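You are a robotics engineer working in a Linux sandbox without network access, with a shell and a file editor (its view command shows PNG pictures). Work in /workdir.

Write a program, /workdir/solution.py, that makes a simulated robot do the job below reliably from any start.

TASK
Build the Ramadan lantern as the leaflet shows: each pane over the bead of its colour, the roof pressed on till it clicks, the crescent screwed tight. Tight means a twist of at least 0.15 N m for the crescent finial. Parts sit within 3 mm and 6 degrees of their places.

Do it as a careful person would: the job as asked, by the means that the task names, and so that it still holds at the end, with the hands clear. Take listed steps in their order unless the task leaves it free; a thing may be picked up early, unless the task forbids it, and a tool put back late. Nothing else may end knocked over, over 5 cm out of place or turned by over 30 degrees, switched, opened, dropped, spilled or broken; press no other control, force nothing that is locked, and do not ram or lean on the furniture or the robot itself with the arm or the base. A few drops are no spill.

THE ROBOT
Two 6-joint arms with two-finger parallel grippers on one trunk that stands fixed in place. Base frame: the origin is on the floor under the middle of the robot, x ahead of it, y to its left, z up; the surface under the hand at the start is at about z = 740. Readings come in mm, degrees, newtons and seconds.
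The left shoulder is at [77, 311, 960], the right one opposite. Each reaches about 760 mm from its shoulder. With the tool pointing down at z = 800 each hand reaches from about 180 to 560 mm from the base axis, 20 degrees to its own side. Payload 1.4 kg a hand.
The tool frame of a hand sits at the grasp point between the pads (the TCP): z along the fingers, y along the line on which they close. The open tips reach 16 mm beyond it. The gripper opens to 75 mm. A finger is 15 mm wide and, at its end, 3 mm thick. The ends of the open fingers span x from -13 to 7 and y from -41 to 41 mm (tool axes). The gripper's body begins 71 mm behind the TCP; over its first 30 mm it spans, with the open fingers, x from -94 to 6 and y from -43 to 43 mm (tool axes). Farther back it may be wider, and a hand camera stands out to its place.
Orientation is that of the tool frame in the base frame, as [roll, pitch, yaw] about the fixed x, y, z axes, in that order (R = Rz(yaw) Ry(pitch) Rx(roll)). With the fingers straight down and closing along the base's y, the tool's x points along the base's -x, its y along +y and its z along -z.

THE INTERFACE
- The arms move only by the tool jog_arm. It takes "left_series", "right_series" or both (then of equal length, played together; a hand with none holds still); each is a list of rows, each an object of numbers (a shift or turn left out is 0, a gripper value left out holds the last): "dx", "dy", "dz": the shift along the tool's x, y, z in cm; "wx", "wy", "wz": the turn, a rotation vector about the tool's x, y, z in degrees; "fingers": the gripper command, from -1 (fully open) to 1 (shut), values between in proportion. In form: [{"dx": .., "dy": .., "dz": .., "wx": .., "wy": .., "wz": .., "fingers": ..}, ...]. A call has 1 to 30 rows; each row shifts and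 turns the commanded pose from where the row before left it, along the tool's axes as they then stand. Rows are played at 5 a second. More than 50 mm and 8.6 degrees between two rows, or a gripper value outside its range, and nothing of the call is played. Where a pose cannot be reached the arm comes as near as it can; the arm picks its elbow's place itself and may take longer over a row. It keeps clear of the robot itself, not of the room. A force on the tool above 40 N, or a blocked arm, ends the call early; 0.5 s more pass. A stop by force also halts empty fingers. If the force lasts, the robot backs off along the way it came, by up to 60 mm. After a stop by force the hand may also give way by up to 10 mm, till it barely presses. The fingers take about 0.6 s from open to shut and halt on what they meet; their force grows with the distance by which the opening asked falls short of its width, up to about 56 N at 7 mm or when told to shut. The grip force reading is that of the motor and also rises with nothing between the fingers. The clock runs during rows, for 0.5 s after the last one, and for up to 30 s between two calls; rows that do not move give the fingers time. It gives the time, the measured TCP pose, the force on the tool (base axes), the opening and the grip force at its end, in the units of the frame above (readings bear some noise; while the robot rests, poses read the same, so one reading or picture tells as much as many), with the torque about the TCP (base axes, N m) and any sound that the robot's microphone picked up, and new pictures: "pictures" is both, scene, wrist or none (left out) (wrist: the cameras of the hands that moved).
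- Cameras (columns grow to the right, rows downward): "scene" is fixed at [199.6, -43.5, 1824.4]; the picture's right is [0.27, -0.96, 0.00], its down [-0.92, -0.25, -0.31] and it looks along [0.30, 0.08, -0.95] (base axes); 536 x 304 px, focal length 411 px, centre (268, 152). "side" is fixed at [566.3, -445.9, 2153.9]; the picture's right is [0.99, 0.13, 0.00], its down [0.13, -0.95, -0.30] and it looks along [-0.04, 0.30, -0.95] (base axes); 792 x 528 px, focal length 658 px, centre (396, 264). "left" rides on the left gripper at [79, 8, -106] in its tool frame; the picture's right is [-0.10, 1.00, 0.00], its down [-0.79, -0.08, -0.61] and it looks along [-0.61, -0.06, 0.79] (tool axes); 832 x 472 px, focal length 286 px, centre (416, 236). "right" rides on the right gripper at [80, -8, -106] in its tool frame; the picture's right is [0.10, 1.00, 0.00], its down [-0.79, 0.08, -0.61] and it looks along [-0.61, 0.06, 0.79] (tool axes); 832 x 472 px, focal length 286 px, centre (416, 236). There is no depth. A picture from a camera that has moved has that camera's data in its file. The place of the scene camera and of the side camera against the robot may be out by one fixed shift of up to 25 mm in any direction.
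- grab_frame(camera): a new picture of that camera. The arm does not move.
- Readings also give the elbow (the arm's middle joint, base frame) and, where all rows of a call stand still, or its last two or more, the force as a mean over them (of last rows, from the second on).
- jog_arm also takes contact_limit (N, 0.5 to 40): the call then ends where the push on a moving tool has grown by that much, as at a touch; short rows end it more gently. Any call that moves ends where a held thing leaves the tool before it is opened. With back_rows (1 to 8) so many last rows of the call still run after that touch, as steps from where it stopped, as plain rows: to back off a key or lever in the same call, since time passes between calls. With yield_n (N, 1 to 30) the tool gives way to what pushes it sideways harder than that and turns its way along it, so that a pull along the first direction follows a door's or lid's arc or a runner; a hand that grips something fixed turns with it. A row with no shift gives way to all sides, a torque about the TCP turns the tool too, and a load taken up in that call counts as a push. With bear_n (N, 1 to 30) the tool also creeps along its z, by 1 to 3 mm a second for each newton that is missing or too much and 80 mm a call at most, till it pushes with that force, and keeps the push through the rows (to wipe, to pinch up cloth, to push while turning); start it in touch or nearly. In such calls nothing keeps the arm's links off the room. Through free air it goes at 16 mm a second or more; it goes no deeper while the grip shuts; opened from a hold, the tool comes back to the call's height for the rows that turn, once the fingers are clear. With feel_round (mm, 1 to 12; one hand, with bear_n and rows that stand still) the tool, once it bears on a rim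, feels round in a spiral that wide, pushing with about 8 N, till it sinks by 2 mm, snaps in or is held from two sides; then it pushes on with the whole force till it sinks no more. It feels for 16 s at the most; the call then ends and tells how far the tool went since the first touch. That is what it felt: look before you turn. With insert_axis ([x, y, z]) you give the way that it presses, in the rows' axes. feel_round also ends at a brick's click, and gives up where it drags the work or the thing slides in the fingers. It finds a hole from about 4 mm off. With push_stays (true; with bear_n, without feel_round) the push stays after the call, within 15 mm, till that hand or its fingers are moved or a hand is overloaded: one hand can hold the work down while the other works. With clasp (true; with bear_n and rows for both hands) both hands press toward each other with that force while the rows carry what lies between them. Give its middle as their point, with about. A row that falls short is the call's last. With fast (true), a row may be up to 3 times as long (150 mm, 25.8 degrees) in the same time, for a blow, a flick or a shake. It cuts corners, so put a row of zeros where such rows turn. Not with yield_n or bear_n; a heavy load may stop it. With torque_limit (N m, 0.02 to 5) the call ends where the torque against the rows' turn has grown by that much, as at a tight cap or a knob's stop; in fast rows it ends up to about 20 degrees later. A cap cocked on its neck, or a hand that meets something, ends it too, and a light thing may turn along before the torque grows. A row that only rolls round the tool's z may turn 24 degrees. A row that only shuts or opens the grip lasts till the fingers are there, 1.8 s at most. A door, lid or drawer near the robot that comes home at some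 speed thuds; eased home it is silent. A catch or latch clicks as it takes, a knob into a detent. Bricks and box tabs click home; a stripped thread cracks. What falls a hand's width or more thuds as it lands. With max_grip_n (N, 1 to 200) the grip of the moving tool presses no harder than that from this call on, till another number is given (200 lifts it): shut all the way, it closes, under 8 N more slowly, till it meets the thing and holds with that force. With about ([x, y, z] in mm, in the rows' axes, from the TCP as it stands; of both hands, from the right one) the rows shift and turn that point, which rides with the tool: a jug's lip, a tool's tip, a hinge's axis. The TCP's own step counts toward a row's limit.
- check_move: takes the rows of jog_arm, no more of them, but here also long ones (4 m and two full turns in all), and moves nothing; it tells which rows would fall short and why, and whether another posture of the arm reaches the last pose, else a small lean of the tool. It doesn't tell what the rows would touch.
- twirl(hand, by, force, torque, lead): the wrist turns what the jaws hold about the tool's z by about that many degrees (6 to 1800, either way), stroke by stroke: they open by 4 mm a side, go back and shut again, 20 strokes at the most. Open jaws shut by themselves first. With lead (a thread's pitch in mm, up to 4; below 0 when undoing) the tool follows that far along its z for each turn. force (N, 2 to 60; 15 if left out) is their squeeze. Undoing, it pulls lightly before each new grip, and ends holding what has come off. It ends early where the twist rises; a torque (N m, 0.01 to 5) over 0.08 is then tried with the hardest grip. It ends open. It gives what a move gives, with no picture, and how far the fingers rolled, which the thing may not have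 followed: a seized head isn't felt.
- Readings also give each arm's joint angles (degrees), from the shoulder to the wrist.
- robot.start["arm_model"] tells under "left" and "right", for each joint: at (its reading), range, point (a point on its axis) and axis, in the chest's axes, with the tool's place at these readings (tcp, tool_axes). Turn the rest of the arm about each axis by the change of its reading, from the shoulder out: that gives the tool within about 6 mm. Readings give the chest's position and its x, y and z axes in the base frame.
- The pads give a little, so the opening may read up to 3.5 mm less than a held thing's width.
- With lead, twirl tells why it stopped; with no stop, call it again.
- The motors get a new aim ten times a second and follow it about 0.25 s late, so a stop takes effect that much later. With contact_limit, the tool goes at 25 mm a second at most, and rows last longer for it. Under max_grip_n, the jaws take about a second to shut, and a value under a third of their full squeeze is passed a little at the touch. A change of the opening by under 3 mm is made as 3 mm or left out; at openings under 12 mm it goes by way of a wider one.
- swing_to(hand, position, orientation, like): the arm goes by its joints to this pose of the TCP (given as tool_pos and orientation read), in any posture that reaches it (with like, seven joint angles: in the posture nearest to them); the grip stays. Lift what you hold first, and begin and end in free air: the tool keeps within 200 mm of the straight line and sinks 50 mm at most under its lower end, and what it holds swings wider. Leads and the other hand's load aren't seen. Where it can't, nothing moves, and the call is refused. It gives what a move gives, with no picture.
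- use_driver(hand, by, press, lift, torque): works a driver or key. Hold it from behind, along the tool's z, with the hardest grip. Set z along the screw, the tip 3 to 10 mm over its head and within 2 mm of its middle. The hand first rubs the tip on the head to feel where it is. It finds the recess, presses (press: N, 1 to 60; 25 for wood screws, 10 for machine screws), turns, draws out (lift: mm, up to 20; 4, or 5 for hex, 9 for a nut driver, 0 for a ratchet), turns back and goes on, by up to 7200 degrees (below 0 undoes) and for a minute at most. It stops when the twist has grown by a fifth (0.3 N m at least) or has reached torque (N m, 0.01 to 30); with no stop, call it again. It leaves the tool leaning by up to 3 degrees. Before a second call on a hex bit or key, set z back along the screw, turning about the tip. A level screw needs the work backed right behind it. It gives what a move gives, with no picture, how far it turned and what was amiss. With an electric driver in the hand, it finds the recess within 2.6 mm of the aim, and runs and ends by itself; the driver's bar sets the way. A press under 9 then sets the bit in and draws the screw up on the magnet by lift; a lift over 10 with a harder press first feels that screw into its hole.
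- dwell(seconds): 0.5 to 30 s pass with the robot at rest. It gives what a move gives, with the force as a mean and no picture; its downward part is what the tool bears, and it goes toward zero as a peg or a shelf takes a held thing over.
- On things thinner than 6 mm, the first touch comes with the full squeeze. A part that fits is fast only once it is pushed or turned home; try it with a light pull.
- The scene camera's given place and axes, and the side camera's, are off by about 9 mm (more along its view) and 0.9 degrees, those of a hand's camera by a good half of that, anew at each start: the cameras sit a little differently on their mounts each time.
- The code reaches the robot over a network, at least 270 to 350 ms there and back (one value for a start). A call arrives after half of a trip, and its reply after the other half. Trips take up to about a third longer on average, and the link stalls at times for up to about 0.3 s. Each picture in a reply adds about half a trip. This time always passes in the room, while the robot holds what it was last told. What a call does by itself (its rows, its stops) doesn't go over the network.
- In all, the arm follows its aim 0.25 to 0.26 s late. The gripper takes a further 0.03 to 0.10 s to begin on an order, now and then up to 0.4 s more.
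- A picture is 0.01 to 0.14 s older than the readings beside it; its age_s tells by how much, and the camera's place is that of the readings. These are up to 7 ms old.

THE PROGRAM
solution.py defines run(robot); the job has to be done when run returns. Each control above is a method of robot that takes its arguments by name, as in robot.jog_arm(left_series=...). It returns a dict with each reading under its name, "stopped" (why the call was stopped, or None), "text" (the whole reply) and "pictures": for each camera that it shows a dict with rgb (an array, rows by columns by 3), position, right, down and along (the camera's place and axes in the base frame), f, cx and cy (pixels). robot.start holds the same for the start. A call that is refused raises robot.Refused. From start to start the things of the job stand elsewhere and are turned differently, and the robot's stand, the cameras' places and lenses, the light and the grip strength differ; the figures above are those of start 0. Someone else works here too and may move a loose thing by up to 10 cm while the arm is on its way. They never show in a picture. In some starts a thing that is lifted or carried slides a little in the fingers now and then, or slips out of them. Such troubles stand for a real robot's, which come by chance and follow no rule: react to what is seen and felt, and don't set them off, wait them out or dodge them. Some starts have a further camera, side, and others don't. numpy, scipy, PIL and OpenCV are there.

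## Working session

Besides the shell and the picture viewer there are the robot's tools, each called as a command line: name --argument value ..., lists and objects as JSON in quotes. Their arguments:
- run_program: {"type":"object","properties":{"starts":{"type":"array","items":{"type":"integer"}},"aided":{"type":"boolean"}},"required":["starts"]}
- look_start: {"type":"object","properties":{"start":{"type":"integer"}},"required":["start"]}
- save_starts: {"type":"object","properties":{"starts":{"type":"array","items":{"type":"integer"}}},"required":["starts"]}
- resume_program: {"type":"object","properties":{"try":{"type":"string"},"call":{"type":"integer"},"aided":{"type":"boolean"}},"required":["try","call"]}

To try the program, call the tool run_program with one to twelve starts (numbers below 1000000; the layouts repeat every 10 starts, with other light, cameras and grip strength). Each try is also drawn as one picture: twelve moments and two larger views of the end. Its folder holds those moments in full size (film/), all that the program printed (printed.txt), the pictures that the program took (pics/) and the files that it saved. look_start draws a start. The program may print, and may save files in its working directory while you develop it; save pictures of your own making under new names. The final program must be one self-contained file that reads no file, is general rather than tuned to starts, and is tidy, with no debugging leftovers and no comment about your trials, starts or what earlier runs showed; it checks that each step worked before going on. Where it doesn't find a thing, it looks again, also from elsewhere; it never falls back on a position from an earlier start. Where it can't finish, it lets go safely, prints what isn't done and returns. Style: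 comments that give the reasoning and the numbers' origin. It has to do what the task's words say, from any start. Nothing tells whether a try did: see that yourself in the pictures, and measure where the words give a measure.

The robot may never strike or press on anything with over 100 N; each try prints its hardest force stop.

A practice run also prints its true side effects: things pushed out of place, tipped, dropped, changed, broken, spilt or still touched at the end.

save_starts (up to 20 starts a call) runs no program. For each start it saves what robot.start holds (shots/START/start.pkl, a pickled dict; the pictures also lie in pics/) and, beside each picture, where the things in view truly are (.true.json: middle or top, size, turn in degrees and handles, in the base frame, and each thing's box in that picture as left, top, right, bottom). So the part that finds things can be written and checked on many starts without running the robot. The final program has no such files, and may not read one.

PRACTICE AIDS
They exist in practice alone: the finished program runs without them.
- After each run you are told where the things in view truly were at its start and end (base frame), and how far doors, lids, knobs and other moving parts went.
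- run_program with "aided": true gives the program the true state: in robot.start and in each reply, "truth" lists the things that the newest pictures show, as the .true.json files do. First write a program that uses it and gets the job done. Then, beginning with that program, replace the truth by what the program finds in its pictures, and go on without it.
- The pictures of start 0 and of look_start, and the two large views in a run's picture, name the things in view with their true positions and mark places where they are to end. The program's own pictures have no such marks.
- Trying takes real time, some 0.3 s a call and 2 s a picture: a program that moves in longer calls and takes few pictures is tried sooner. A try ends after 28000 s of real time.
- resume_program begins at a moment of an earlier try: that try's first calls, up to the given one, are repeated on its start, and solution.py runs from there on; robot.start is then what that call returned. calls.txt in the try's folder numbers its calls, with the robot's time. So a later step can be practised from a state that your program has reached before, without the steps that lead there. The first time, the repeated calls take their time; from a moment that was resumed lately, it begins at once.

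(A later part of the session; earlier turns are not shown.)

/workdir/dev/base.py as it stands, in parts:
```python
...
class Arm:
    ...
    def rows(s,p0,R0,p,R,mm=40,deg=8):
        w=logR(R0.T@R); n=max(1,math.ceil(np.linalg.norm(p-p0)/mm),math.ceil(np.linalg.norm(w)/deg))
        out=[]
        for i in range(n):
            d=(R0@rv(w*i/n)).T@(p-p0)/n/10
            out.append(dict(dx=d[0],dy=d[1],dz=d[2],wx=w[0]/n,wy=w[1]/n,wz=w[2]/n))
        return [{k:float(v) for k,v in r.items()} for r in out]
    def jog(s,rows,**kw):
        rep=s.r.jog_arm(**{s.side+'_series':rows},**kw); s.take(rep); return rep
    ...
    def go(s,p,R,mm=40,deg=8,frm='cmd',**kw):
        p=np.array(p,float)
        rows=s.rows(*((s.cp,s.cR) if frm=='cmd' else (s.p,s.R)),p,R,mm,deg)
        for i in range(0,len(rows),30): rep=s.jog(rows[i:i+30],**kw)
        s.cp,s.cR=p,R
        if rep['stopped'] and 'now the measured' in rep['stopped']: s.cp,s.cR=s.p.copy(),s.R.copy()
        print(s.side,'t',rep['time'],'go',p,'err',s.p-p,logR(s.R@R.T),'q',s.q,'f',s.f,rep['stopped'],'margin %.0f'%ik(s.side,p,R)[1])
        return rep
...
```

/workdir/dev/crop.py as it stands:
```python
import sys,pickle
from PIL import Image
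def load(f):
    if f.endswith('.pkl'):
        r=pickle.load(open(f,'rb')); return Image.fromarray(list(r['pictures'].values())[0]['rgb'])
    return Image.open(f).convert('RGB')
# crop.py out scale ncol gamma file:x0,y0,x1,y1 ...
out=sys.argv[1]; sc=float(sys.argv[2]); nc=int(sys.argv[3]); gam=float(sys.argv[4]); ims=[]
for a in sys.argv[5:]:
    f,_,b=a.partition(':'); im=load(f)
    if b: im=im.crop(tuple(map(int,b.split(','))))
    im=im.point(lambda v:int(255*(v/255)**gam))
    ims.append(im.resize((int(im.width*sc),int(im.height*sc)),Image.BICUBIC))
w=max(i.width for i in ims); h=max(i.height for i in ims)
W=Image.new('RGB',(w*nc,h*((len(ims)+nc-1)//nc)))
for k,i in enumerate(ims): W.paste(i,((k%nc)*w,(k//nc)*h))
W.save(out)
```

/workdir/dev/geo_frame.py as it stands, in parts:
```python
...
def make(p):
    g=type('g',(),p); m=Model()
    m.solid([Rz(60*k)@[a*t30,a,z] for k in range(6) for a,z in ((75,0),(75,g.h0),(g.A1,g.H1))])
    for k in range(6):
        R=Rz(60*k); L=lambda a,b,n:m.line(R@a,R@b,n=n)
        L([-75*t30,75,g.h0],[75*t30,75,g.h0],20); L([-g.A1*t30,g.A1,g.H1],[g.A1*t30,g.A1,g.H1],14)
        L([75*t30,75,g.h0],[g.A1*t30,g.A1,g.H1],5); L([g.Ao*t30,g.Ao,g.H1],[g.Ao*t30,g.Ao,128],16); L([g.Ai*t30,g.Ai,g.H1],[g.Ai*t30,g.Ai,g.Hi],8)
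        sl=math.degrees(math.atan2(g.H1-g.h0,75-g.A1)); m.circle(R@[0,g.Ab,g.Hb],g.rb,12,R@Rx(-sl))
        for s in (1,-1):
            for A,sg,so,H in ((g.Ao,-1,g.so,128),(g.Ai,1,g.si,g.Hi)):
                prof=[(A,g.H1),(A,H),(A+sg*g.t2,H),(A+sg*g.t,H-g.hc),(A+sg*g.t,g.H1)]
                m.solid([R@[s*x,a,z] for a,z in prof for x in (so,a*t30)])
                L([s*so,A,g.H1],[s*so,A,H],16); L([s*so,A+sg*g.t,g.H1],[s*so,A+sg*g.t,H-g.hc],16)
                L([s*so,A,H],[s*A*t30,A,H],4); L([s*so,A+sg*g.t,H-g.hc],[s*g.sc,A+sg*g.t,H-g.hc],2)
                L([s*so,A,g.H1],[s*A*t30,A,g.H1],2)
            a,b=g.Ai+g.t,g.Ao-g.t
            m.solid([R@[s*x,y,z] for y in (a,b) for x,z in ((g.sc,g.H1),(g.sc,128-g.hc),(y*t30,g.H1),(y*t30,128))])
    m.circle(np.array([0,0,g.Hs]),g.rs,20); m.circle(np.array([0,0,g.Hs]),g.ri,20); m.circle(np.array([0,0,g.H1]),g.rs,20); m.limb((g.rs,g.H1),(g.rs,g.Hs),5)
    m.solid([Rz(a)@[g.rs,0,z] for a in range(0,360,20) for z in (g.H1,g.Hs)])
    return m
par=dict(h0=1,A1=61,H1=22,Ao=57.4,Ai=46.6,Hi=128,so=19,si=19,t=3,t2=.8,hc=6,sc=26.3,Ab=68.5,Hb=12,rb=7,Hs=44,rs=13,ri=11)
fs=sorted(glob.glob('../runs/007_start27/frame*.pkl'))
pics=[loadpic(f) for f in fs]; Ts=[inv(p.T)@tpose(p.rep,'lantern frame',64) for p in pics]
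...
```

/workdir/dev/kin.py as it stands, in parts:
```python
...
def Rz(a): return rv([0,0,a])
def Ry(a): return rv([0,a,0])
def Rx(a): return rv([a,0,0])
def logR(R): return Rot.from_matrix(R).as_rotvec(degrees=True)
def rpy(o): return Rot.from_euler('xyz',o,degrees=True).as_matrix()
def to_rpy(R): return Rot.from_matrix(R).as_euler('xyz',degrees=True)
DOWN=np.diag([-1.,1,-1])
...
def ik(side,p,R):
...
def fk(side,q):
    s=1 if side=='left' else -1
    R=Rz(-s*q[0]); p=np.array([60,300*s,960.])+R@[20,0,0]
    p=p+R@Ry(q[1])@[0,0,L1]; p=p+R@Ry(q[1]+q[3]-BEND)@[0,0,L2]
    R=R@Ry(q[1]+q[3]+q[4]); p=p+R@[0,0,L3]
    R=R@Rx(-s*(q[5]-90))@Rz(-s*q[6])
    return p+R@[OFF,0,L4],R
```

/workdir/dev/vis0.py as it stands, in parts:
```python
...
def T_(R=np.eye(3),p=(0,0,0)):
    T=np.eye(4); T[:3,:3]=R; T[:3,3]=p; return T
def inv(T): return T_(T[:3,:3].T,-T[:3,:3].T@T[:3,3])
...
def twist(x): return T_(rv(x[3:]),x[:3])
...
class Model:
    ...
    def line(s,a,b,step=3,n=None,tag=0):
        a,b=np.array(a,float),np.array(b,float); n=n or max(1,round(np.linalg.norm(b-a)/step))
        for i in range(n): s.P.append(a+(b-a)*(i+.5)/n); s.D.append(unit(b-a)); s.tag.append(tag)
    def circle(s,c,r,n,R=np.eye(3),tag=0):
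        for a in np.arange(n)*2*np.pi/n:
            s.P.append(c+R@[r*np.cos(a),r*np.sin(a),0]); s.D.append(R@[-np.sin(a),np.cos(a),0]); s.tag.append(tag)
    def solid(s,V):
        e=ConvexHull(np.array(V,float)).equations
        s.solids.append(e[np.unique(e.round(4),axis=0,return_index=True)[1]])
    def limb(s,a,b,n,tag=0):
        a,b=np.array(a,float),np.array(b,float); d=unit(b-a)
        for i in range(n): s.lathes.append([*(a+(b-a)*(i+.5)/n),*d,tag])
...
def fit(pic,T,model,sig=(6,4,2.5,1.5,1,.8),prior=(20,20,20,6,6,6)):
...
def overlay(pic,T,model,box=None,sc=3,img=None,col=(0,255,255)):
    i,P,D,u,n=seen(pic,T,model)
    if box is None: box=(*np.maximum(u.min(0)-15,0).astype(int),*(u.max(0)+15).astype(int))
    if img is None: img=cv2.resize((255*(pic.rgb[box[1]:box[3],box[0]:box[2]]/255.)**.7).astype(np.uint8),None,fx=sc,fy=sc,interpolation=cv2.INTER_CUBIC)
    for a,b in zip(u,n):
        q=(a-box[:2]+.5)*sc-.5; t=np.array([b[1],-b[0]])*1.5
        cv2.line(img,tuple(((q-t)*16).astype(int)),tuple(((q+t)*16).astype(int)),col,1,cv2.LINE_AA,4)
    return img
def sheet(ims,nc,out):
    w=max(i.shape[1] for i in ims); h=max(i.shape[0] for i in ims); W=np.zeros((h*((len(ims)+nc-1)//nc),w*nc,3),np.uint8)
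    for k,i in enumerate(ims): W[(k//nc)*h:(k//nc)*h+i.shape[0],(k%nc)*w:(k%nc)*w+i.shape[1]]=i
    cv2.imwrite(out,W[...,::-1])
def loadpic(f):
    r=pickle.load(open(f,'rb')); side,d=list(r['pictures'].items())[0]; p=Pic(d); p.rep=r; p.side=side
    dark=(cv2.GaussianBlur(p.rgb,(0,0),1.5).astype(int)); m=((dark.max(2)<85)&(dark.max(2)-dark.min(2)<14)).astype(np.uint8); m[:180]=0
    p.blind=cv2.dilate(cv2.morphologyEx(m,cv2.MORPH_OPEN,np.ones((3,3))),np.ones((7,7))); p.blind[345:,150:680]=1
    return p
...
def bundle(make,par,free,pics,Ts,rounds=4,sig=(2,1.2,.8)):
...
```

View /workdir/pics/m.png

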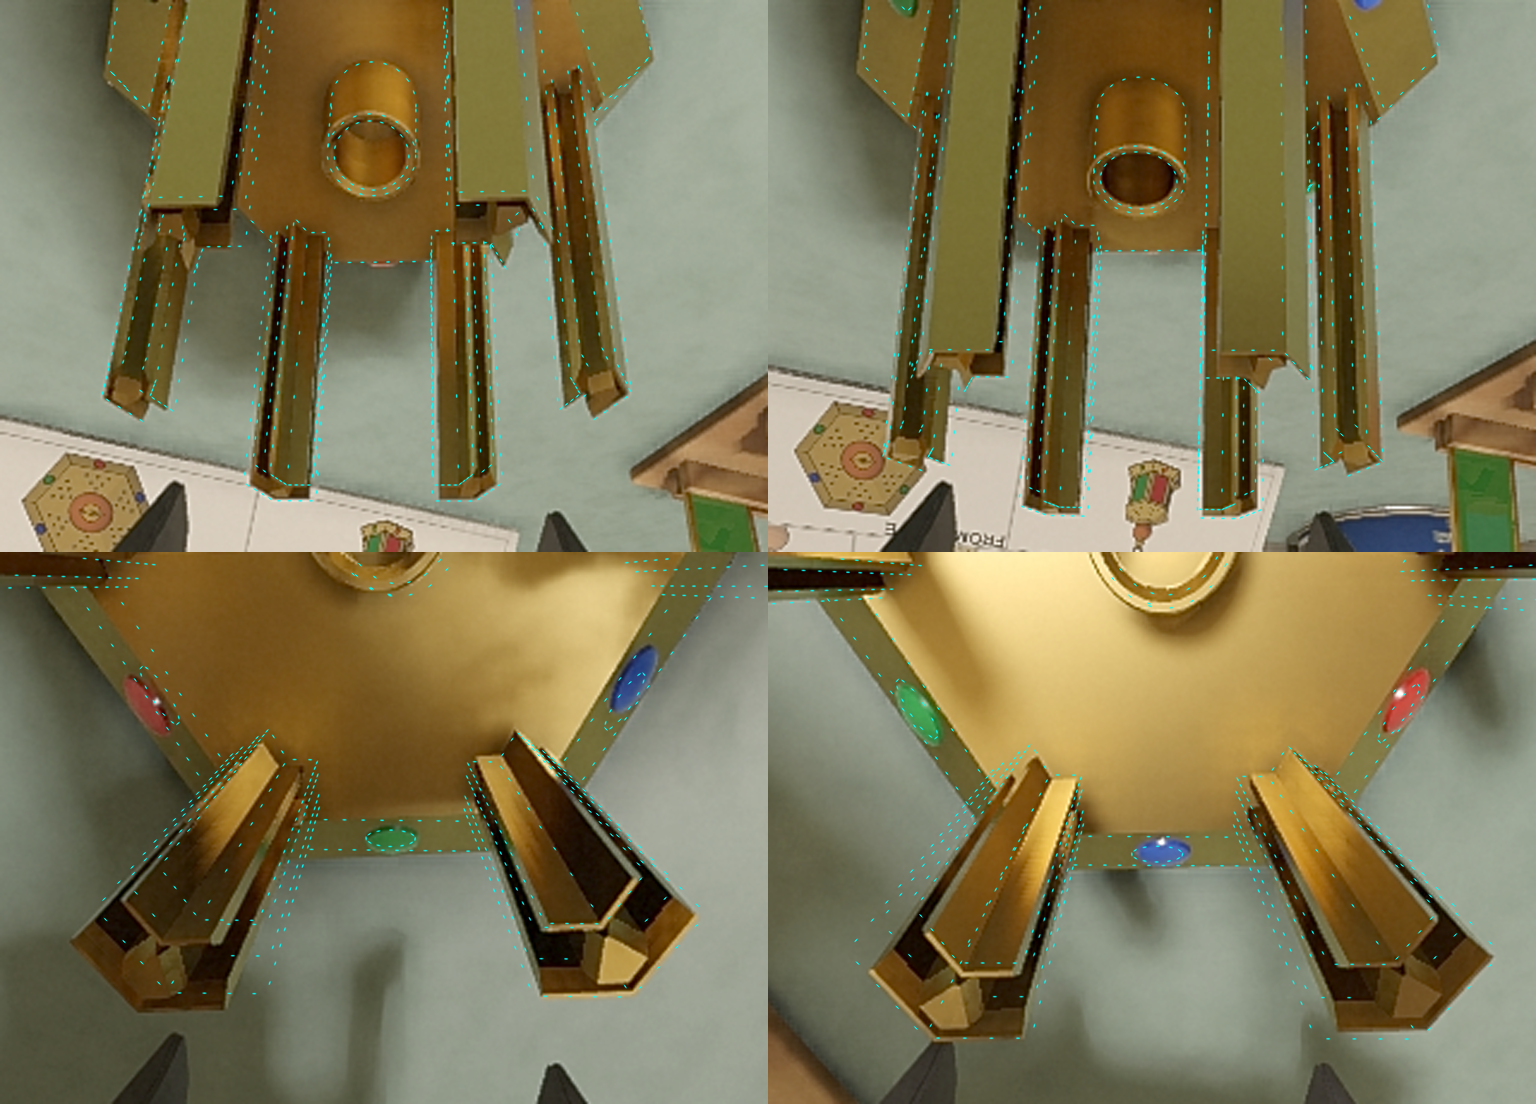

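```bash
cd /workdir/dev && cat > geo2.py <<'E'
from geo_frame import *
par.update(so=21.3,si=21.3,A1=63,H1=24,h0=0.01,Hs=46,Ab=70,Hb=12.5,rb=7.5)
m=make(par)
for k in range(len(pics)):
    best=None
    for tr in range(6):
        T0=Ts[k]@twist(np.array([-6,4,-1,1.5,.5,3])+np.random.randn(6)*[3,3,2,.5,.5,1])
        r=fit(pics[k],T0,m,sig=(8,6,4,3,2,1.3,.8))
        if best is None or r[1]>best[1]: best=r
    Ts[k]=best[0]
free=[k for k in par if k not in('h0','sc','t2')]
for i in range(3): bundle(make,par,free,pics,Ts)
m=make(par); pickle.dump((par,Ts),open('Ts.pkl','wb'))
sheet([overlay(pics[k],Ts[k],m,(256,0,576,230),2.4) for k in (0,4,7,9)],2,'../pics/m.png')
E
time python3 geo2.py
```

```text
{'h0': 0.01, 'A1': 62.17, 'H1': 23.71, 'Ao': 56.49, 'Ai': 46.66, 'Hi': 127.88, 'so': 20.98, 'si': 20.87, 't': 2.49, 't2': 0.8, 'hc': 5.35, 'sc': 26.3, 'Ab': 69.72, 'Hb': 14.6, 'rb': 5.89, 'Hs': 45.96, 'rs': 13.46, 'ri': 10.46} scores [0.77 0.78 0.77 0.76 0.77 0.74 0.73 0.72 0.73 0.71 0.74 0.74 0.76]
{'h0': 0.01, 'A1': 60.51, 'H1': 25.98, 'Ao': 55.25, 'Ai': 45.66, 'Hi': 127.86, 'so': 20.5, 'si': 20.39, 't': 2.41, 't2': 0.8, 'hc': 3.7, 'sc': 26.3, 'Ab': 69.06, 'Hb': 16.84, 'rb': 4.97, 'Hs': 47.24, 'rs': 13.62, 'ri': 10.11} scores [0.78 0.79 0.77 0.77 0.77 0.74 0.76 0.75 0.76 0.76 0.76 0.77 0.76]
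{'h0': 0.01, 'A1': 58.19, 'H1': 28.65, 'Ao': 54.33, 'Ai': 44.91, 'Hi': 127.91, 'so': 20.15, 'si': 20.04, 't': 2.38, 't2': 0.8, 'hc': 3.54, 'sc': 26.3, 'Ab': 68.15, 'Hb': 18.99, 'rb': 4.18, 'Hs': 48.68, 'rs': 13.53, 'ri': 10.01} scores [0.77 0.79 0.77 0.78 0.77 0.74 0.76 0.78 0.78 0.77 0.78 0.78 0.76]
real	0m21.574s
user	0m21.458s
sys	0m0.166s
```

View /workdir/pics/m.png

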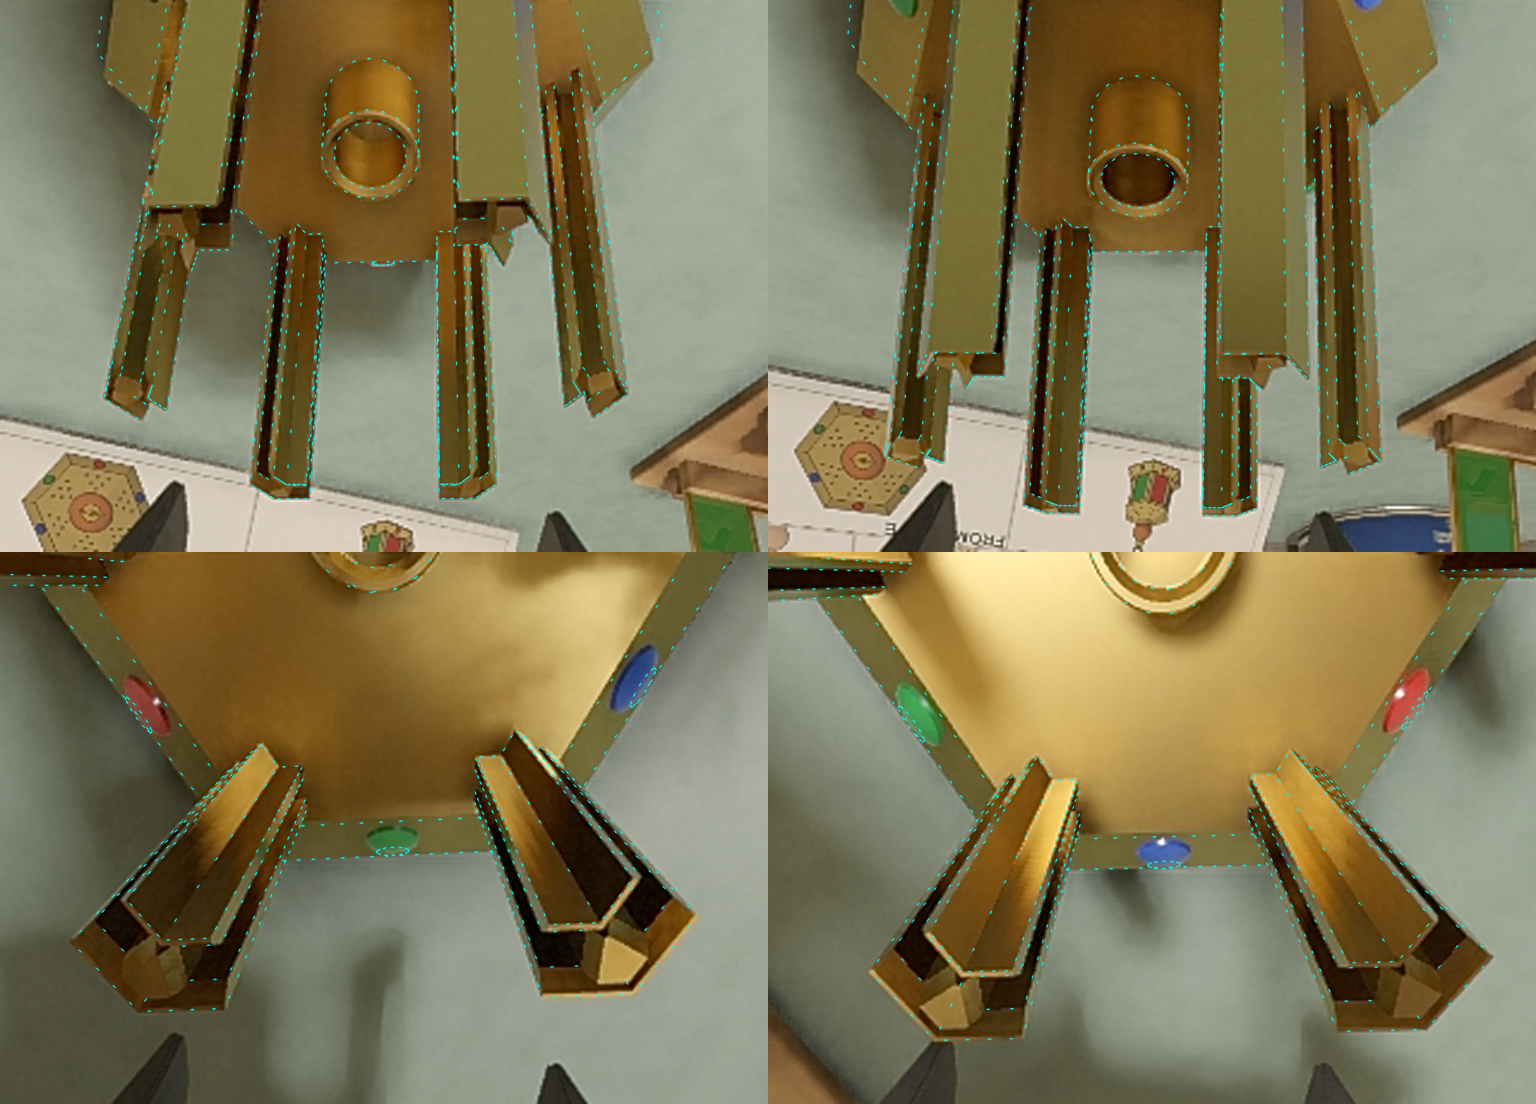

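```bash
cd /workdir/dev && python3 - <<'E'
s=open('geo_frame.py').read()
s=s.replace("L([-75*t30,75,g.h0],[75*t30,75,g.h0],20);","L([-75*t30,75,g.h0],[75*t30,75,g.h0],20); L([-75*t30,75,0],[75*t30,75,0],20); L([75*t30,75,0],[75*t30,75,g.h0],2);")
s=s.replace("; m.circle(R@[0,g.Ab,g.Hb],g.rb,12,R@Rx(-sl))","")
s=s.replace("    m.circle(np.array([0,0,g.Hs]),g.rs,20); m.circle(np.array([0,0,g.Hs]),g.ri,20);","    m.circle(np.array([0,0,g.Hs]),g.rs,20); m.circle(np.array([0,0,g.Hs]),g.ri,20);")
s=s.replace("fs=sorted(glob.glob('../runs/007_start27/frame*.pkl'))","fs=sorted(glob.glob('../runs/007_start27/frame*.pkl'))")
open('geo_frame.py','w').write(s)
E
cat > geo2.py <<'E'
from geo_frame import *
par,Ts=pickle.load(open('Ts.pkl','rb'))
par.update(h0=6,A1=61,H1=26,Ao=56,Ai=46.3,so=20.8,si=20.7,t=2.4,hc=6,Hs=47,rs=13.8,ri=11.5)
m=make(par)
for k in range(len(pics)):
    best=None
    for tr in range(6):
        T0=Ts[k]@twist(np.random.randn(6)*[1,1,2,.2,.2,.2])
        r=fit(pics[k],T0,m,sig=(4,3,2,1.3,.8))
        if best is None or r[1]>best[1]: best=r
    Ts[k]=best[0]
free=[k for k in par if k not in('sc','t2','Ab','Hb','rb')]
for i in range(5): bundle(make,par,free,pics,Ts,sig=(1.2,.8,.6))
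m=make(par); pickle.dump((par,Ts),open('Ts2.pkl','wb'))
p=pics[5]
sheet([overlay(pics[5],Ts[5],m,(276,0,556,100),4),overlay(pics[2],Ts[2],m,(276,0,556,100),4)],1,'../pics/m.png')
E
time python3 geo2.py
```

```text
{'h0': 6.41, 'A1': 60.83, 'H1': 24.08, 'Ao': 57.11, 'Ai': 47.22, 'Hi': 128.26, 'so': 21.12, 'si': 21.07, 't': 2.56, 't2': 0.8, 'hc': 5.99, 'sc': 26.3, 'Ab': 68.15, 'Hb': 18.99, 'rb': 4.18, 'Hs': 45.27, 'rs': 14.24, 'ri': 11.89} scores [0.74 0.76 0.75 0.74 0.74 0.73 0.71 0.73 0.74 0.73 0.73 0.75 0.75]
{'h0': 6.44, 'A1': 60.23, 'H1': 24.43, 'Ao': 57.13, 'Ai': 47.21, 'Hi': 128.39, 'so': 21.12, 'si': 21.07, 't': 2.58, 't2': 0.8, 'hc': 5.95, 'sc': 26.3, 'Ab': 68.15, 'Hb': 18.99, 'rb': 4.18, 'Hs': 45.32, 'rs': 14.31, 'ri': 12.22} scores [0.75 0.76 0.75 0.74 0.75 0.73 0.73 0.75 0.75 0.75 0.74 0.76 0.75]
{'h0': 6.45, 'A1': 60.21, 'H1': 24.49, 'Ao': 57.12, 'Ai': 47.19, 'Hi': 128.44, 'so': 21.11, 'si': 21.06, 't': 2.58, 't2': 0.8, 'hc': 5.84, 'sc': 26.3, 'Ab': 68.15, 'Hb': 18.99, 'rb': 4.18, 'Hs': 46.04, 'rs': 14.36, 'ri': 12.47} scores [0.75 0.76 0.76 0.75 0.75 0.73 0.73 0.75 0.76 0.76 0.74 0.76 0.76]
{'h0': 6.45, 'A1': 60.21, 'H1': 24.51, 'Ao': 57.12, 'Ai': 47.18, 'Hi': 128.45, 'so': 21.12, 'si': 21.06, 't': 2.58, 't2': 0.8, 'hc': 5.74, 'sc': 26.3, 'Ab': 68.15, 'Hb': 18.99, 'rb': 4.18, 'Hs': 46.54, 'rs': 14.35, 'ri': 12.45} scores [0.75 0.76 0.76 0.75 0.75 0.74 0.73 0.75 0.75 0.76 0.74 0.76 0.76]
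{'h0': 6.45, 'A1': 60.21, 'H1': 24.52, 'Ao': 57.13, 'Ai': 47.19, 'Hi': 128.46, 'so': 21.12, 'si': 21.06, 't': 2.58, 't2': 0.8, 'hc': 5.68, 'sc': 26.3, 'Ab': 68.15, 'Hb': 18.99, 'rb': 4.18, 'Hs': 46.59, 'rs': 14.33, 'ri': 12.45} scores [0.75 0.76 0.76 0.75 0.75 0.74 0.73 0.75 0.75 0.76 0.74 0.76 0.76]
real	0m26.515s
user	0m26.246s
sys	0m0.167s
```

```bash
cd /workdir
R=runs/007_start27; python3 dev/crop.py pics/m.png 1.7 3 0.75 $R/part{0,1,2}.pkl:266,20,566,260  $R/part{3,4,5,6,7,8}.pkl:266,0,566,240
```

```text
(no output)
```

View /workdir/pics/m.png

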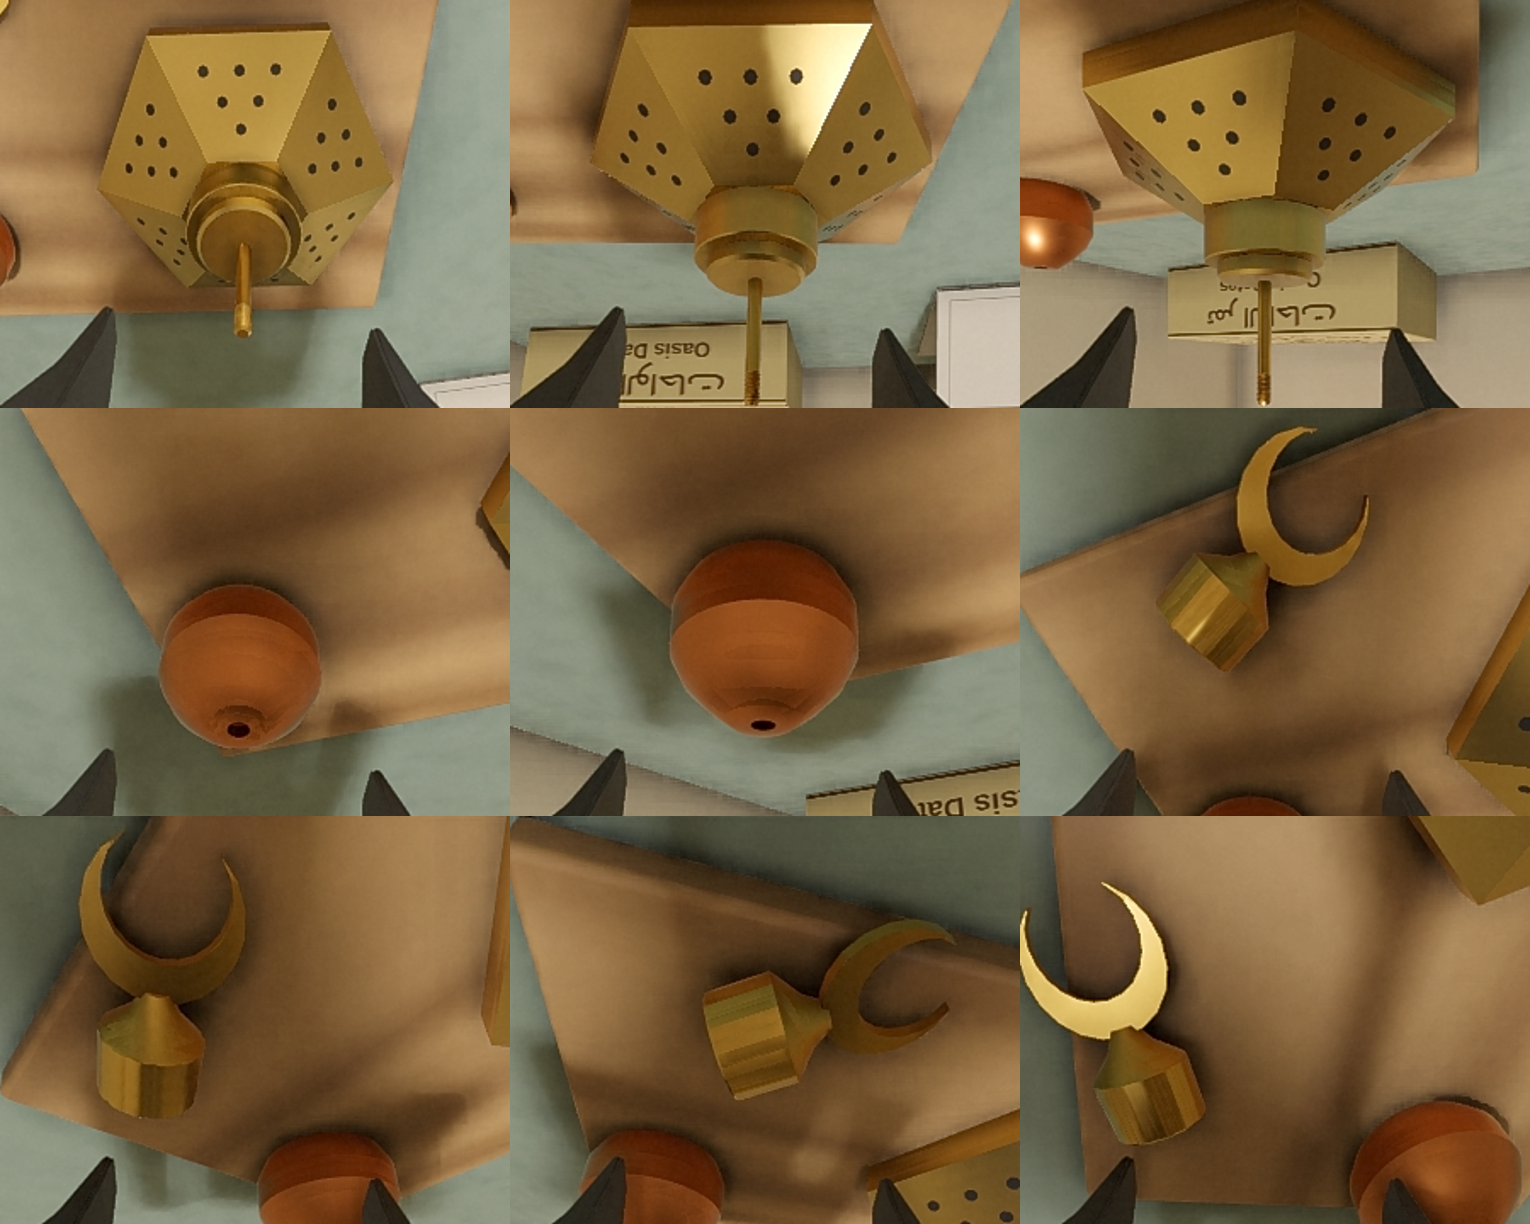

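```bash
cd /workdir/dev && cat > geo_roof.py <<'E'
exec(open('kin.py').read()); exec(open('vis0.py').read())
np.set_printoptions(precision=2,suppress=True,linewidth=200)
t30=math.tan(math.pi/6)
Z=lambda z:np.array([0,0,z])
def lathe(m,prof,n=18): m.solid([Rz(a)@[r,0,z] for a in np.arange(n)*360/n for r,z in prof])
def make(p):
    g=type('g',(),p); m=Model(); A=g.A
    m.solid([Rz(60*k)@[a*t30,a,z] for k in range(6) for a,z in ((A,0),(A,g.hs),(g.a2,g.h2))])
    sl=math.degrees(math.atan2(g.h2-g.hs,A-g.a2))
    for k in range(6):
        R=Rz(60*k); L=lambda a,b,n:m.line(R@a,R@b,n=n)
        L([-A*t30,A,0],[A*t30,A,0],16); L([-A*t30,A,g.hs],[A*t30,A,g.hs],16); L([A*t30,A,0],[A*t30,A,g.hs],2); L([A*t30,A,g.hs],[g.a2*t30,g.a2,g.h2],16)
        for f,ss in ((g.f1,(-g.s1,0,g.s1)),(g.f2,(-g.s2,g.s2)),(g.f3,(0,))):
            for s in ss: m.circle(R@[s,A+(g.a2-A)*f/50,g.hs+(g.h2-g.hs)*f/50+.2],g.rh,6,R@Rx(-sl))
    for r,a,b in ((g.r1,g.h2,g.h3),(g.r2,g.h3,g.h4),(g.r3,g.h4,111)):
        m.limb((r,a),(r,b),16 if r<5 else 5); lathe(m,[(r,a),(r,b)])
        if r>5: m.circle(Z(b),r,24); m.circle(Z(a),r,24)
    m.circle(Z(112),g.r4,8)
    return m
par=dict(A=61,hs=9,a2=22,h2=45,f1=14,f2=25,f3=36,s1=12,s2=6,rh=2,r1=21,h3=59,r2=18,h4=64,r3=2.5,r4=1.5)
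fs=['../runs/007_start27/part%d.pkl'%k for k in (0,1,2)]+['../runs/004_start7/part%d.pkl'%k for k in (0,2,5,6,7)]
pics=[loadpic(f) for f in fs]; Ts=[inv(p.T)@T_(Rz(-101),[505,-421.5,752]) for p in pics]
if __name__=='__main__':
    free=[k for k in par if k!='A']
    for rd in range(3):
        m=make(par)
        for k in range(len(pics)):
            best=None
            for tr in range(12):
                T0=Ts[k]@twist(np.random.randn(6)*[5,5,3,1,1,2]/(1+2*rd))
                r=fit(pics[k],T0,m,sig=(10,8,6,4,3,2,1.3)[2*rd:])
                if best is None or r[1]>best[1]: best=r
            Ts[k]=best[0]
        bundle(make,par,free,pics,Ts,sig=(3,2,1.5) if rd<2 else (1.5,1,.7))
    bundle(make,par,free,pics,Ts,sig=(1.2,.8,.6))
    pickle.dump((par,Ts),open('Troof.pkl','wb')); m=make(par)
    sheet([overlay(pics[k],Ts[k],m,(286,20,546,270),2) for k in (0,1,2)],3,'../pics/m.png')
E
python3 geo_roof.py
```

```text
{'A': 61, 'hs': 10.27, 'a2': 18.77, 'h2': 43.99, 'f1': 12.34, 'f2': 22.63, 'f3': 32.08, 's1': 13.71, 's2': 6.96, 'rh': 1.62, 'r1': 21.69, 'h3': 57.8, 'r2': 18.7, 'h4': 62.24, 'r3': 2.29, 'r4': 1.96} scores [0.86 0.83 0.8  0.81 0.82 0.79 0.78 0.8 ]
{'A': 61, 'hs': 10.77, 'a2': 16.67, 'h2': 44.03, 'f1': 11.61, 'f2': 21.55, 'f3': 30.58, 's1': 14.03, 's2': 6.99, 'rh': 1.68, 'r1': 22.82, 'h3': 56.75, 'r2': 18.99, 'h4': 61.37, 'r3': 2.31, 'r4': 1.79} scores [0.86 0.84 0.83 0.82 0.82 0.81 0.8  0.81]
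{'A': 61, 'hs': 10.72, 'a2': 15.46, 'h2': 44.5, 'f1': 11.33, 'f2': 21.05, 'f3': 29.86, 's1': 14.02, 's2': 7.0, 'rh': 1.68, 'r1': 23.17, 'h3': 56.28, 'r2': 19.02, 'h4': 61.26, 'r3': 2.38, 'r4': 1.54} scores [0.8  0.77 0.76 0.73 0.75 0.74 0.73 0.75]
{'A': 61, 'hs': 10.7, 'a2': 15.2, 'h2': 44.64, 'f1': 11.27, 'f2': 20.93, 'f3': 29.7, 's1': 14.02, 's2': 7.01, 'rh': 1.68, 'r1': 23.18, 'h3': 56.23, 'r2': 19.03, 'h4': 61.26, 'r3': 2.38, 'r4': 1.53} scores [0.79 0.74 0.75 0.71 0.73 0.72 0.71 0.73]
```

View /workdir/pics/m.png

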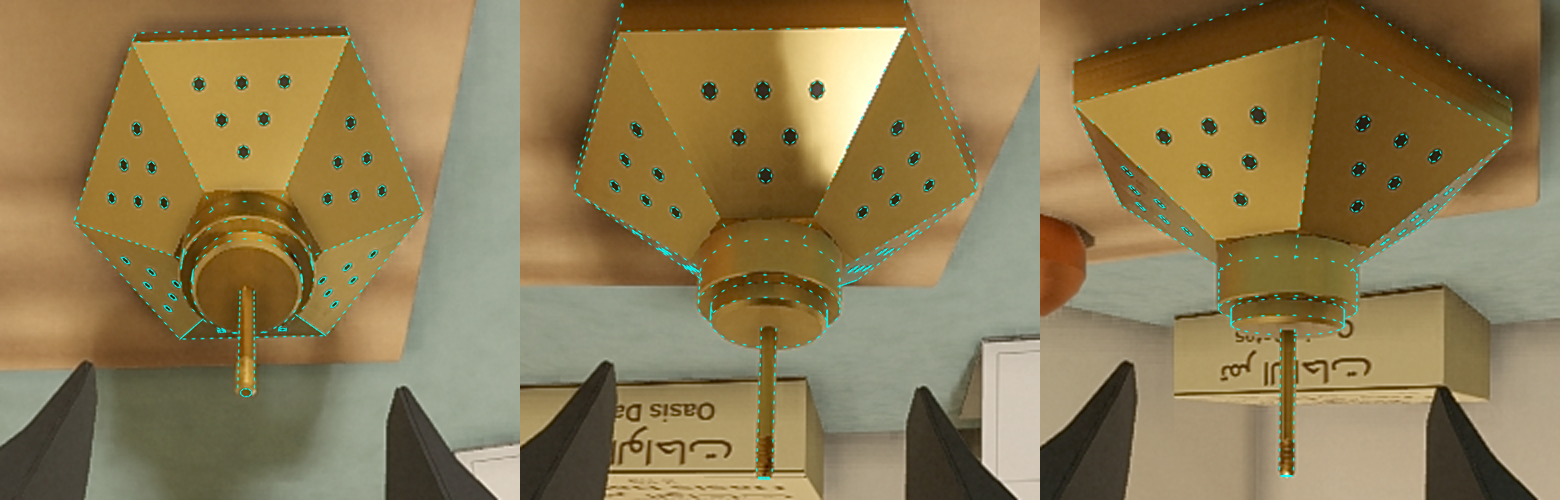

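```bash
cd /workdir
cd dev; cat > cal1.py <<'E'
from geo_frame import *
par,Ts=pickle.load(open('Ts2.pkl','rb'))
_,Tr=pickle.load(open('Troof.pkl','rb'))
rp=[loadpic('../runs/007_start27/part%d.pkl'%k) for k in (0,1,2)]
def tool(p): return T_(rpy(p.rep['right_orientation']),p.rep['right_tool_pos'])
print(inv(tool(pics[0]))@pics[0].T); print(inv(tool(pics[7]))@pics[7].T)
obs=[(p,T,0) for p,T in zip(pics,Ts)]+[(p,T,1) for p,T in zip(rp,Tr)]
def res(x,show=False):
    dq=np.insert(x[:6],2,0); out=[]
    O=[T_(Rz(116+x[12]),[420.3+x[13],-155+x[14],740]),T_(Rz(-101+x[15]),[505+x[16],-421.6+x[17],752])]
    for p,T,k in obs:
        q=np.array(p.rep['right_joint angles']); a=T_(*fk('right',q)[::-1]); b=T_(*fk('right',q+dq)[::-1])
        C=b@inv(a)@p.T@twist(x[6:12]); d=inv(O[k])@C@T@T_(p=[0,0,100]); e=np.r_[d[:3,3]-[0,0,100],logR(d[:3,:3])]
        if show: print(q,e)
        out+=list(e*[1,1,1,3,3,3])
    return np.r_[out,x[12:]/.4,x[6:9]/5,x[9:12]/.5,x[:6]/3]
s=least_squares(res,np.zeros(18)); print(s.x); res(s.x,True)
E
python3 cal1.py
```

```text
[[   0.1    -0.79   -0.61   79.17]
 [   1.      0.08    0.06   -7.57]
 [  -0.     -0.61    0.79 -106.29]
 [   0.      0.      0.      1.  ]]
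[[   0.1    -0.79   -0.61   78.82]
 [   1.      0.08    0.06   -7.96]
 [  -0.     -0.61    0.79 -106.52]
 [   0.      0.      0.      1.  ]]
[-0.03 -0.66  1.06 -1.83  0.11  3.21  2.3  -1.26 -3.19 -0.25  0.1   0.16  0.33  2.3   0.06 -0.07  0.49  0.53]
[ 21.8   6.1   0.  114.8  29.5  89.8   0. ] [-0.21 -0.16 -1.8   0.06 -0.22  0.12]
[ 27.7   8.5   0.  110.8  35.8 107.6  33.6] [-0.32 -0.08 -1.49  0.17 -0.09  0.09]
[ 24.4  21.6   0.   91.4  57.5 108.3  62.5] [-1.76 -0.02 -0.16  0.27  0.22 -0.23]
[ 20.4  20.3   0.   93.4  53.   75.2 -47.9] [-1.72 -0.7  -1.08  0.27 -0.64 -0.08]
[ 21.6  -3.8   0.  133.7  10.3  89.4  -0.3] [-0.15 -0.   -2.92  0.13 -0.27  0.16]
[ 21.6 -14.5   0.  153.6  -8.9  89.7  -0.2] [-0.16  0.21 -3.97  0.11 -0.39  0.28]
[ 29.5  65.5   0.   32.3  81.7  90.5 -22. ] [-0.35 -3.03  2.49 -0.05 -0.54  0.3 ]
[ 36.4  51.6   0.   61.2  67.8  90.2 -45. ] [-1.39 -2.32  2.28  0.15 -0.64  0.28]
[14.5 66.7  0.  30.4 82.5 90.3 22.2] [-1.07 -3.    2.59 -0.    0.08 -0.19]
[ 7.4 51.3  0.  62.2 67.6 90.2 44.8] [ 0.29 -1.47  1.54  0.21  0.25 -0.17]
[ 2.5 36.6  0.  87.  57.  90.1 70.1] [ 0.71 -1.24  0.21  0.52  0.39 -0.24]
[ 0.4 36.5  0.  78.4 69.1 81.  68.1] [ 0.53 -0.59 -0.08  0.64  0.29 -0.14]
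[21.8 24.9  0.  85.4 55.5 89.8  0.1] [-0.42 -0.64 -0.17 -0.04 -0.12  0.06]
[-15.4  43.5   0.   64.   63.8  89.5  -0.5] [-0.84  2.01  2.11  0.14 -0.54 -0.08]
[-15.4  17.4   0.  119.3   6.7  89.7  -0.4] [-1.36  0.28 -0.59  0.3  -0.14  0.05]
[ -5.5  14.8   0.  136.1 -18.4 112.5  19.9] [-1.65  0.08 -1.5   0.03 -0.23 -0.01]
```

```bash
cd /workdir/dev && cat >> base.py <<'E'
def goq(A,q,**kw):
    p,R=fk(A.side,q); rows=A.rows(A.cp,A.cR,p,R)+[{}]*kw.pop('wait',0)
    A.jog(rows,**kw); A.cp,A.cR=p,R
E
cat > ex5.py <<'E'
def run(robot):
    rng=np.random.default_rng(0); log=[]
    for side,sg in (('right',-1),('left',1)):
        A=Arm(robot,side)
        p=np.array([300,sg*60,960.]); R=Rz(-sg*40)@Ry(160)
        robot.swing_to(hand=side,position=list(p),orientation=list(to_rpy(R))); A.cp,A.cR=p,R
        q=ik(side,p,R)[0]; m=np.array([1,1,0,1,1,1,1.])
        def step(q,**kw):
            goq(A,q,**kw); log.append((side,q.copy(),A.q.copy(),A.p.copy(),A.R.copy(),A.f.copy(),A.rep[side+'_wrist_torque']))
        step(q)
        for d in [.3]*8+[-.3]*12+[0,0]+[.3]*6+[0]:
            q=q+d*m*[.7,.7,0,1,1,1,1]; step(q)
        for k in range(14):
            q=q+rng.normal(size=7)*m*(1.2 if k<8 else 3); step(q); 
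        A.go([280,sg*400,980],DOWN)
    pickle.dump(log,open('log.pkl','wb'))
E
cat kin.py base.py ex5.py > ../solution.py
```

```text
(no output)
```

run_program --starts '[1,4]'

```text
start 1: the program ran to its end; ended at 104 s after 92 calls; force stops 0; side effects: none; picture: runs/008_start1/film.png
truly, at the start (base frame, mm): lantern frame middle [557.0, 27.0, 804.0], turned 81.0 degrees; tall wax candle middle [405.0, 374.0, 795.0], turned -91.0 degrees; red pane middle [470.0, 373.0, 803.0], turned -91.0 degrees; green pane middle [471.0, 449.0, 803.0], turned -91.0 degrees; blue pane middle [469.0, 297.0, 803.0], turned -91.0 degrees; red pane middle [544.0, 448.0, 803.0], turned -91.0 degrees; green pane middle [542.0, 296.0, 803.0], turned -91.0 degrees; blue pane middle [543.0, 372.0, 803.0], turned -91.0 degrees; copper dome middle [504.0, -382.0, 768.0], turned 42.0 degrees; lantern roof middle [492.0, -185.0, 808.0], turned -87.0 degrees; crescent finial middle [432.0, -379.0, 756.0], turned 8.0 degrees; pane board middle [475.0, 373.0, 756.0], turned -91.0 degrees; roof board middle [495.0, -237.0, 746.0], turned -87.0 degrees
truly, at the end (base frame, mm): lantern frame middle [557.0, 27.0, 804.0], turned 81.0 degrees; tall wax candle middle [405.0, 374.0, 795.0], turned -91.0 degrees; red pane middle [470.0, 373.0, 803.0], turned -91.0 degrees; green pane middle [471.0, 449.0, 803.0], turned -91.0 degrees; blue pane middle [469.0, 297.0, 803.0], turned -91.0 degrees; red pane middle [544.0, 448.0, 803.0], turned -91.0 degrees; green pane middle [542.0, 296.0, 803.0], turned -91.0 degrees; blue pane middle [543.0, 372.0, 803.0], turned -91.0 degrees; copper dome middle [504.0, -382.0, 768.0], turned 42.0 degrees; lantern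 roof middle [492.0, -185.0, 808.0], turned -87.0 degrees; crescent finial middle [432.0, -379.0, 756.0], turned 8.0 degrees; pane board middle [475.0, 373.0, 756.0], turned -91.0 degrees; roof board middle [495.0, -237.0, 746.0], turned -87.0 degrees
right t 51.8 go [ 280. -400.  980.] err [-2.9 -0.2 -1.3] [-0.2 -0.1 -0.2] q [-21.    1.5   0.  103.3  75.   90.2 -20.7] f [-2.8  2.  -1.6] None margin 13
left t 103.8 go [280. 400. 980.] err [-0.5 -2.3 -1.7] [-0.5 -0.3 -0.1] q [-20.6   1.8   0.  103.2  74.9  89.5 -20.7] f [-3.3 -1.6 -1.9] None margin 13

start 4: the program ran to its end; ended at 102 s after 92 calls; force stops 0; side effects: none; picture: runs/008_start4/film.png
truly, at the start (base frame, mm): lantern frame middle [516.0, -16.0, 804.0], turned 88.0 degrees; tall wax candle middle [412.0, 324.0, 795.0], turned -85.0 degrees; red pane middle [477.0, 330.0, 803.0], turned -85.0 degrees; green pane middle [470.0, 406.0, 803.0], turned -85.0 degrees; blue pane middle [483.0, 254.0, 803.0], turned -85.0 degrees; red pane middle [543.0, 412.0, 803.0], turned -85.0 degrees; green pane middle [556.0, 261.0, 803.0], turned -85.0 degrees; blue pane middle [549.0, 336.0, 803.0], turned -85.0 degrees; copper dome middle [518.0, -421.0, 773.0], turned -132.0 degrees; lantern roof middle [396.0, -270.0, 808.0], turned -59.0 degrees; crescent finial middle [384.0, -438.0, 749.0], turned -109.0 degrees; roof board middle [485.0, -300.0, 746.0], turned -90.0 degrees; pane board middle [482.0, 331.0, 756.0], turned -85.0 degrees
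truly, at the end (base frame, mm): lantern frame middle [516.0, -16.0, 804.0], turned 88.0 degrees; tall wax candle middle [412.0, 324.0, 795.0], turned -85.0 degrees; red pane middle [477.0, 330.0, 803.0], turned -85.0 degrees; green pane middle [470.0, 406.0, 803.0], turned -85.0 degrees; blue pane middle [483.0, 254.0, 803.0], turned -85.0 degrees; red pane middle [543.0, 412.0, 803.0], turned -85.0 degrees; green pane middle [556.0, 261.0, 803.0], turned -85.0 degrees; blue pane middle [549.0, 336.0, 803.0], turned -85.0 degrees; copper dome middle [518.0, -421.0, 773.0], turned -132.0 degrees; lantern roof middle [396.0, -270.0, 808.0], turned -59.0 degrees; crescent finial middle [384.0, -438.0, 749.0], turned -109.0 degrees; pane board middle [482.0, 331.0, 756.0], turned -85.0 degrees; roof board middle [485.0, -300.0, 746.0], turned -90.0 degrees
right t 50.8 go [ 280. -400.  980.] err [-0.1  1.7 -1.6] [-0.4 -0.3 -0.1] q [-20.3   1.7   0.  103.2  74.7  90.2 -20.2] f [-2.4  1.1 -1.5] None margin 13
left t 102.2 go [280. 400. 980.] err [-2.4 -1.7 -2.5] [-0.5 -0.   0.1] q [-20.9   1.8   0.  103.3  75.1  89.5 -20.8] f [-1.2 -0.7 -1.3] None margin 13
```

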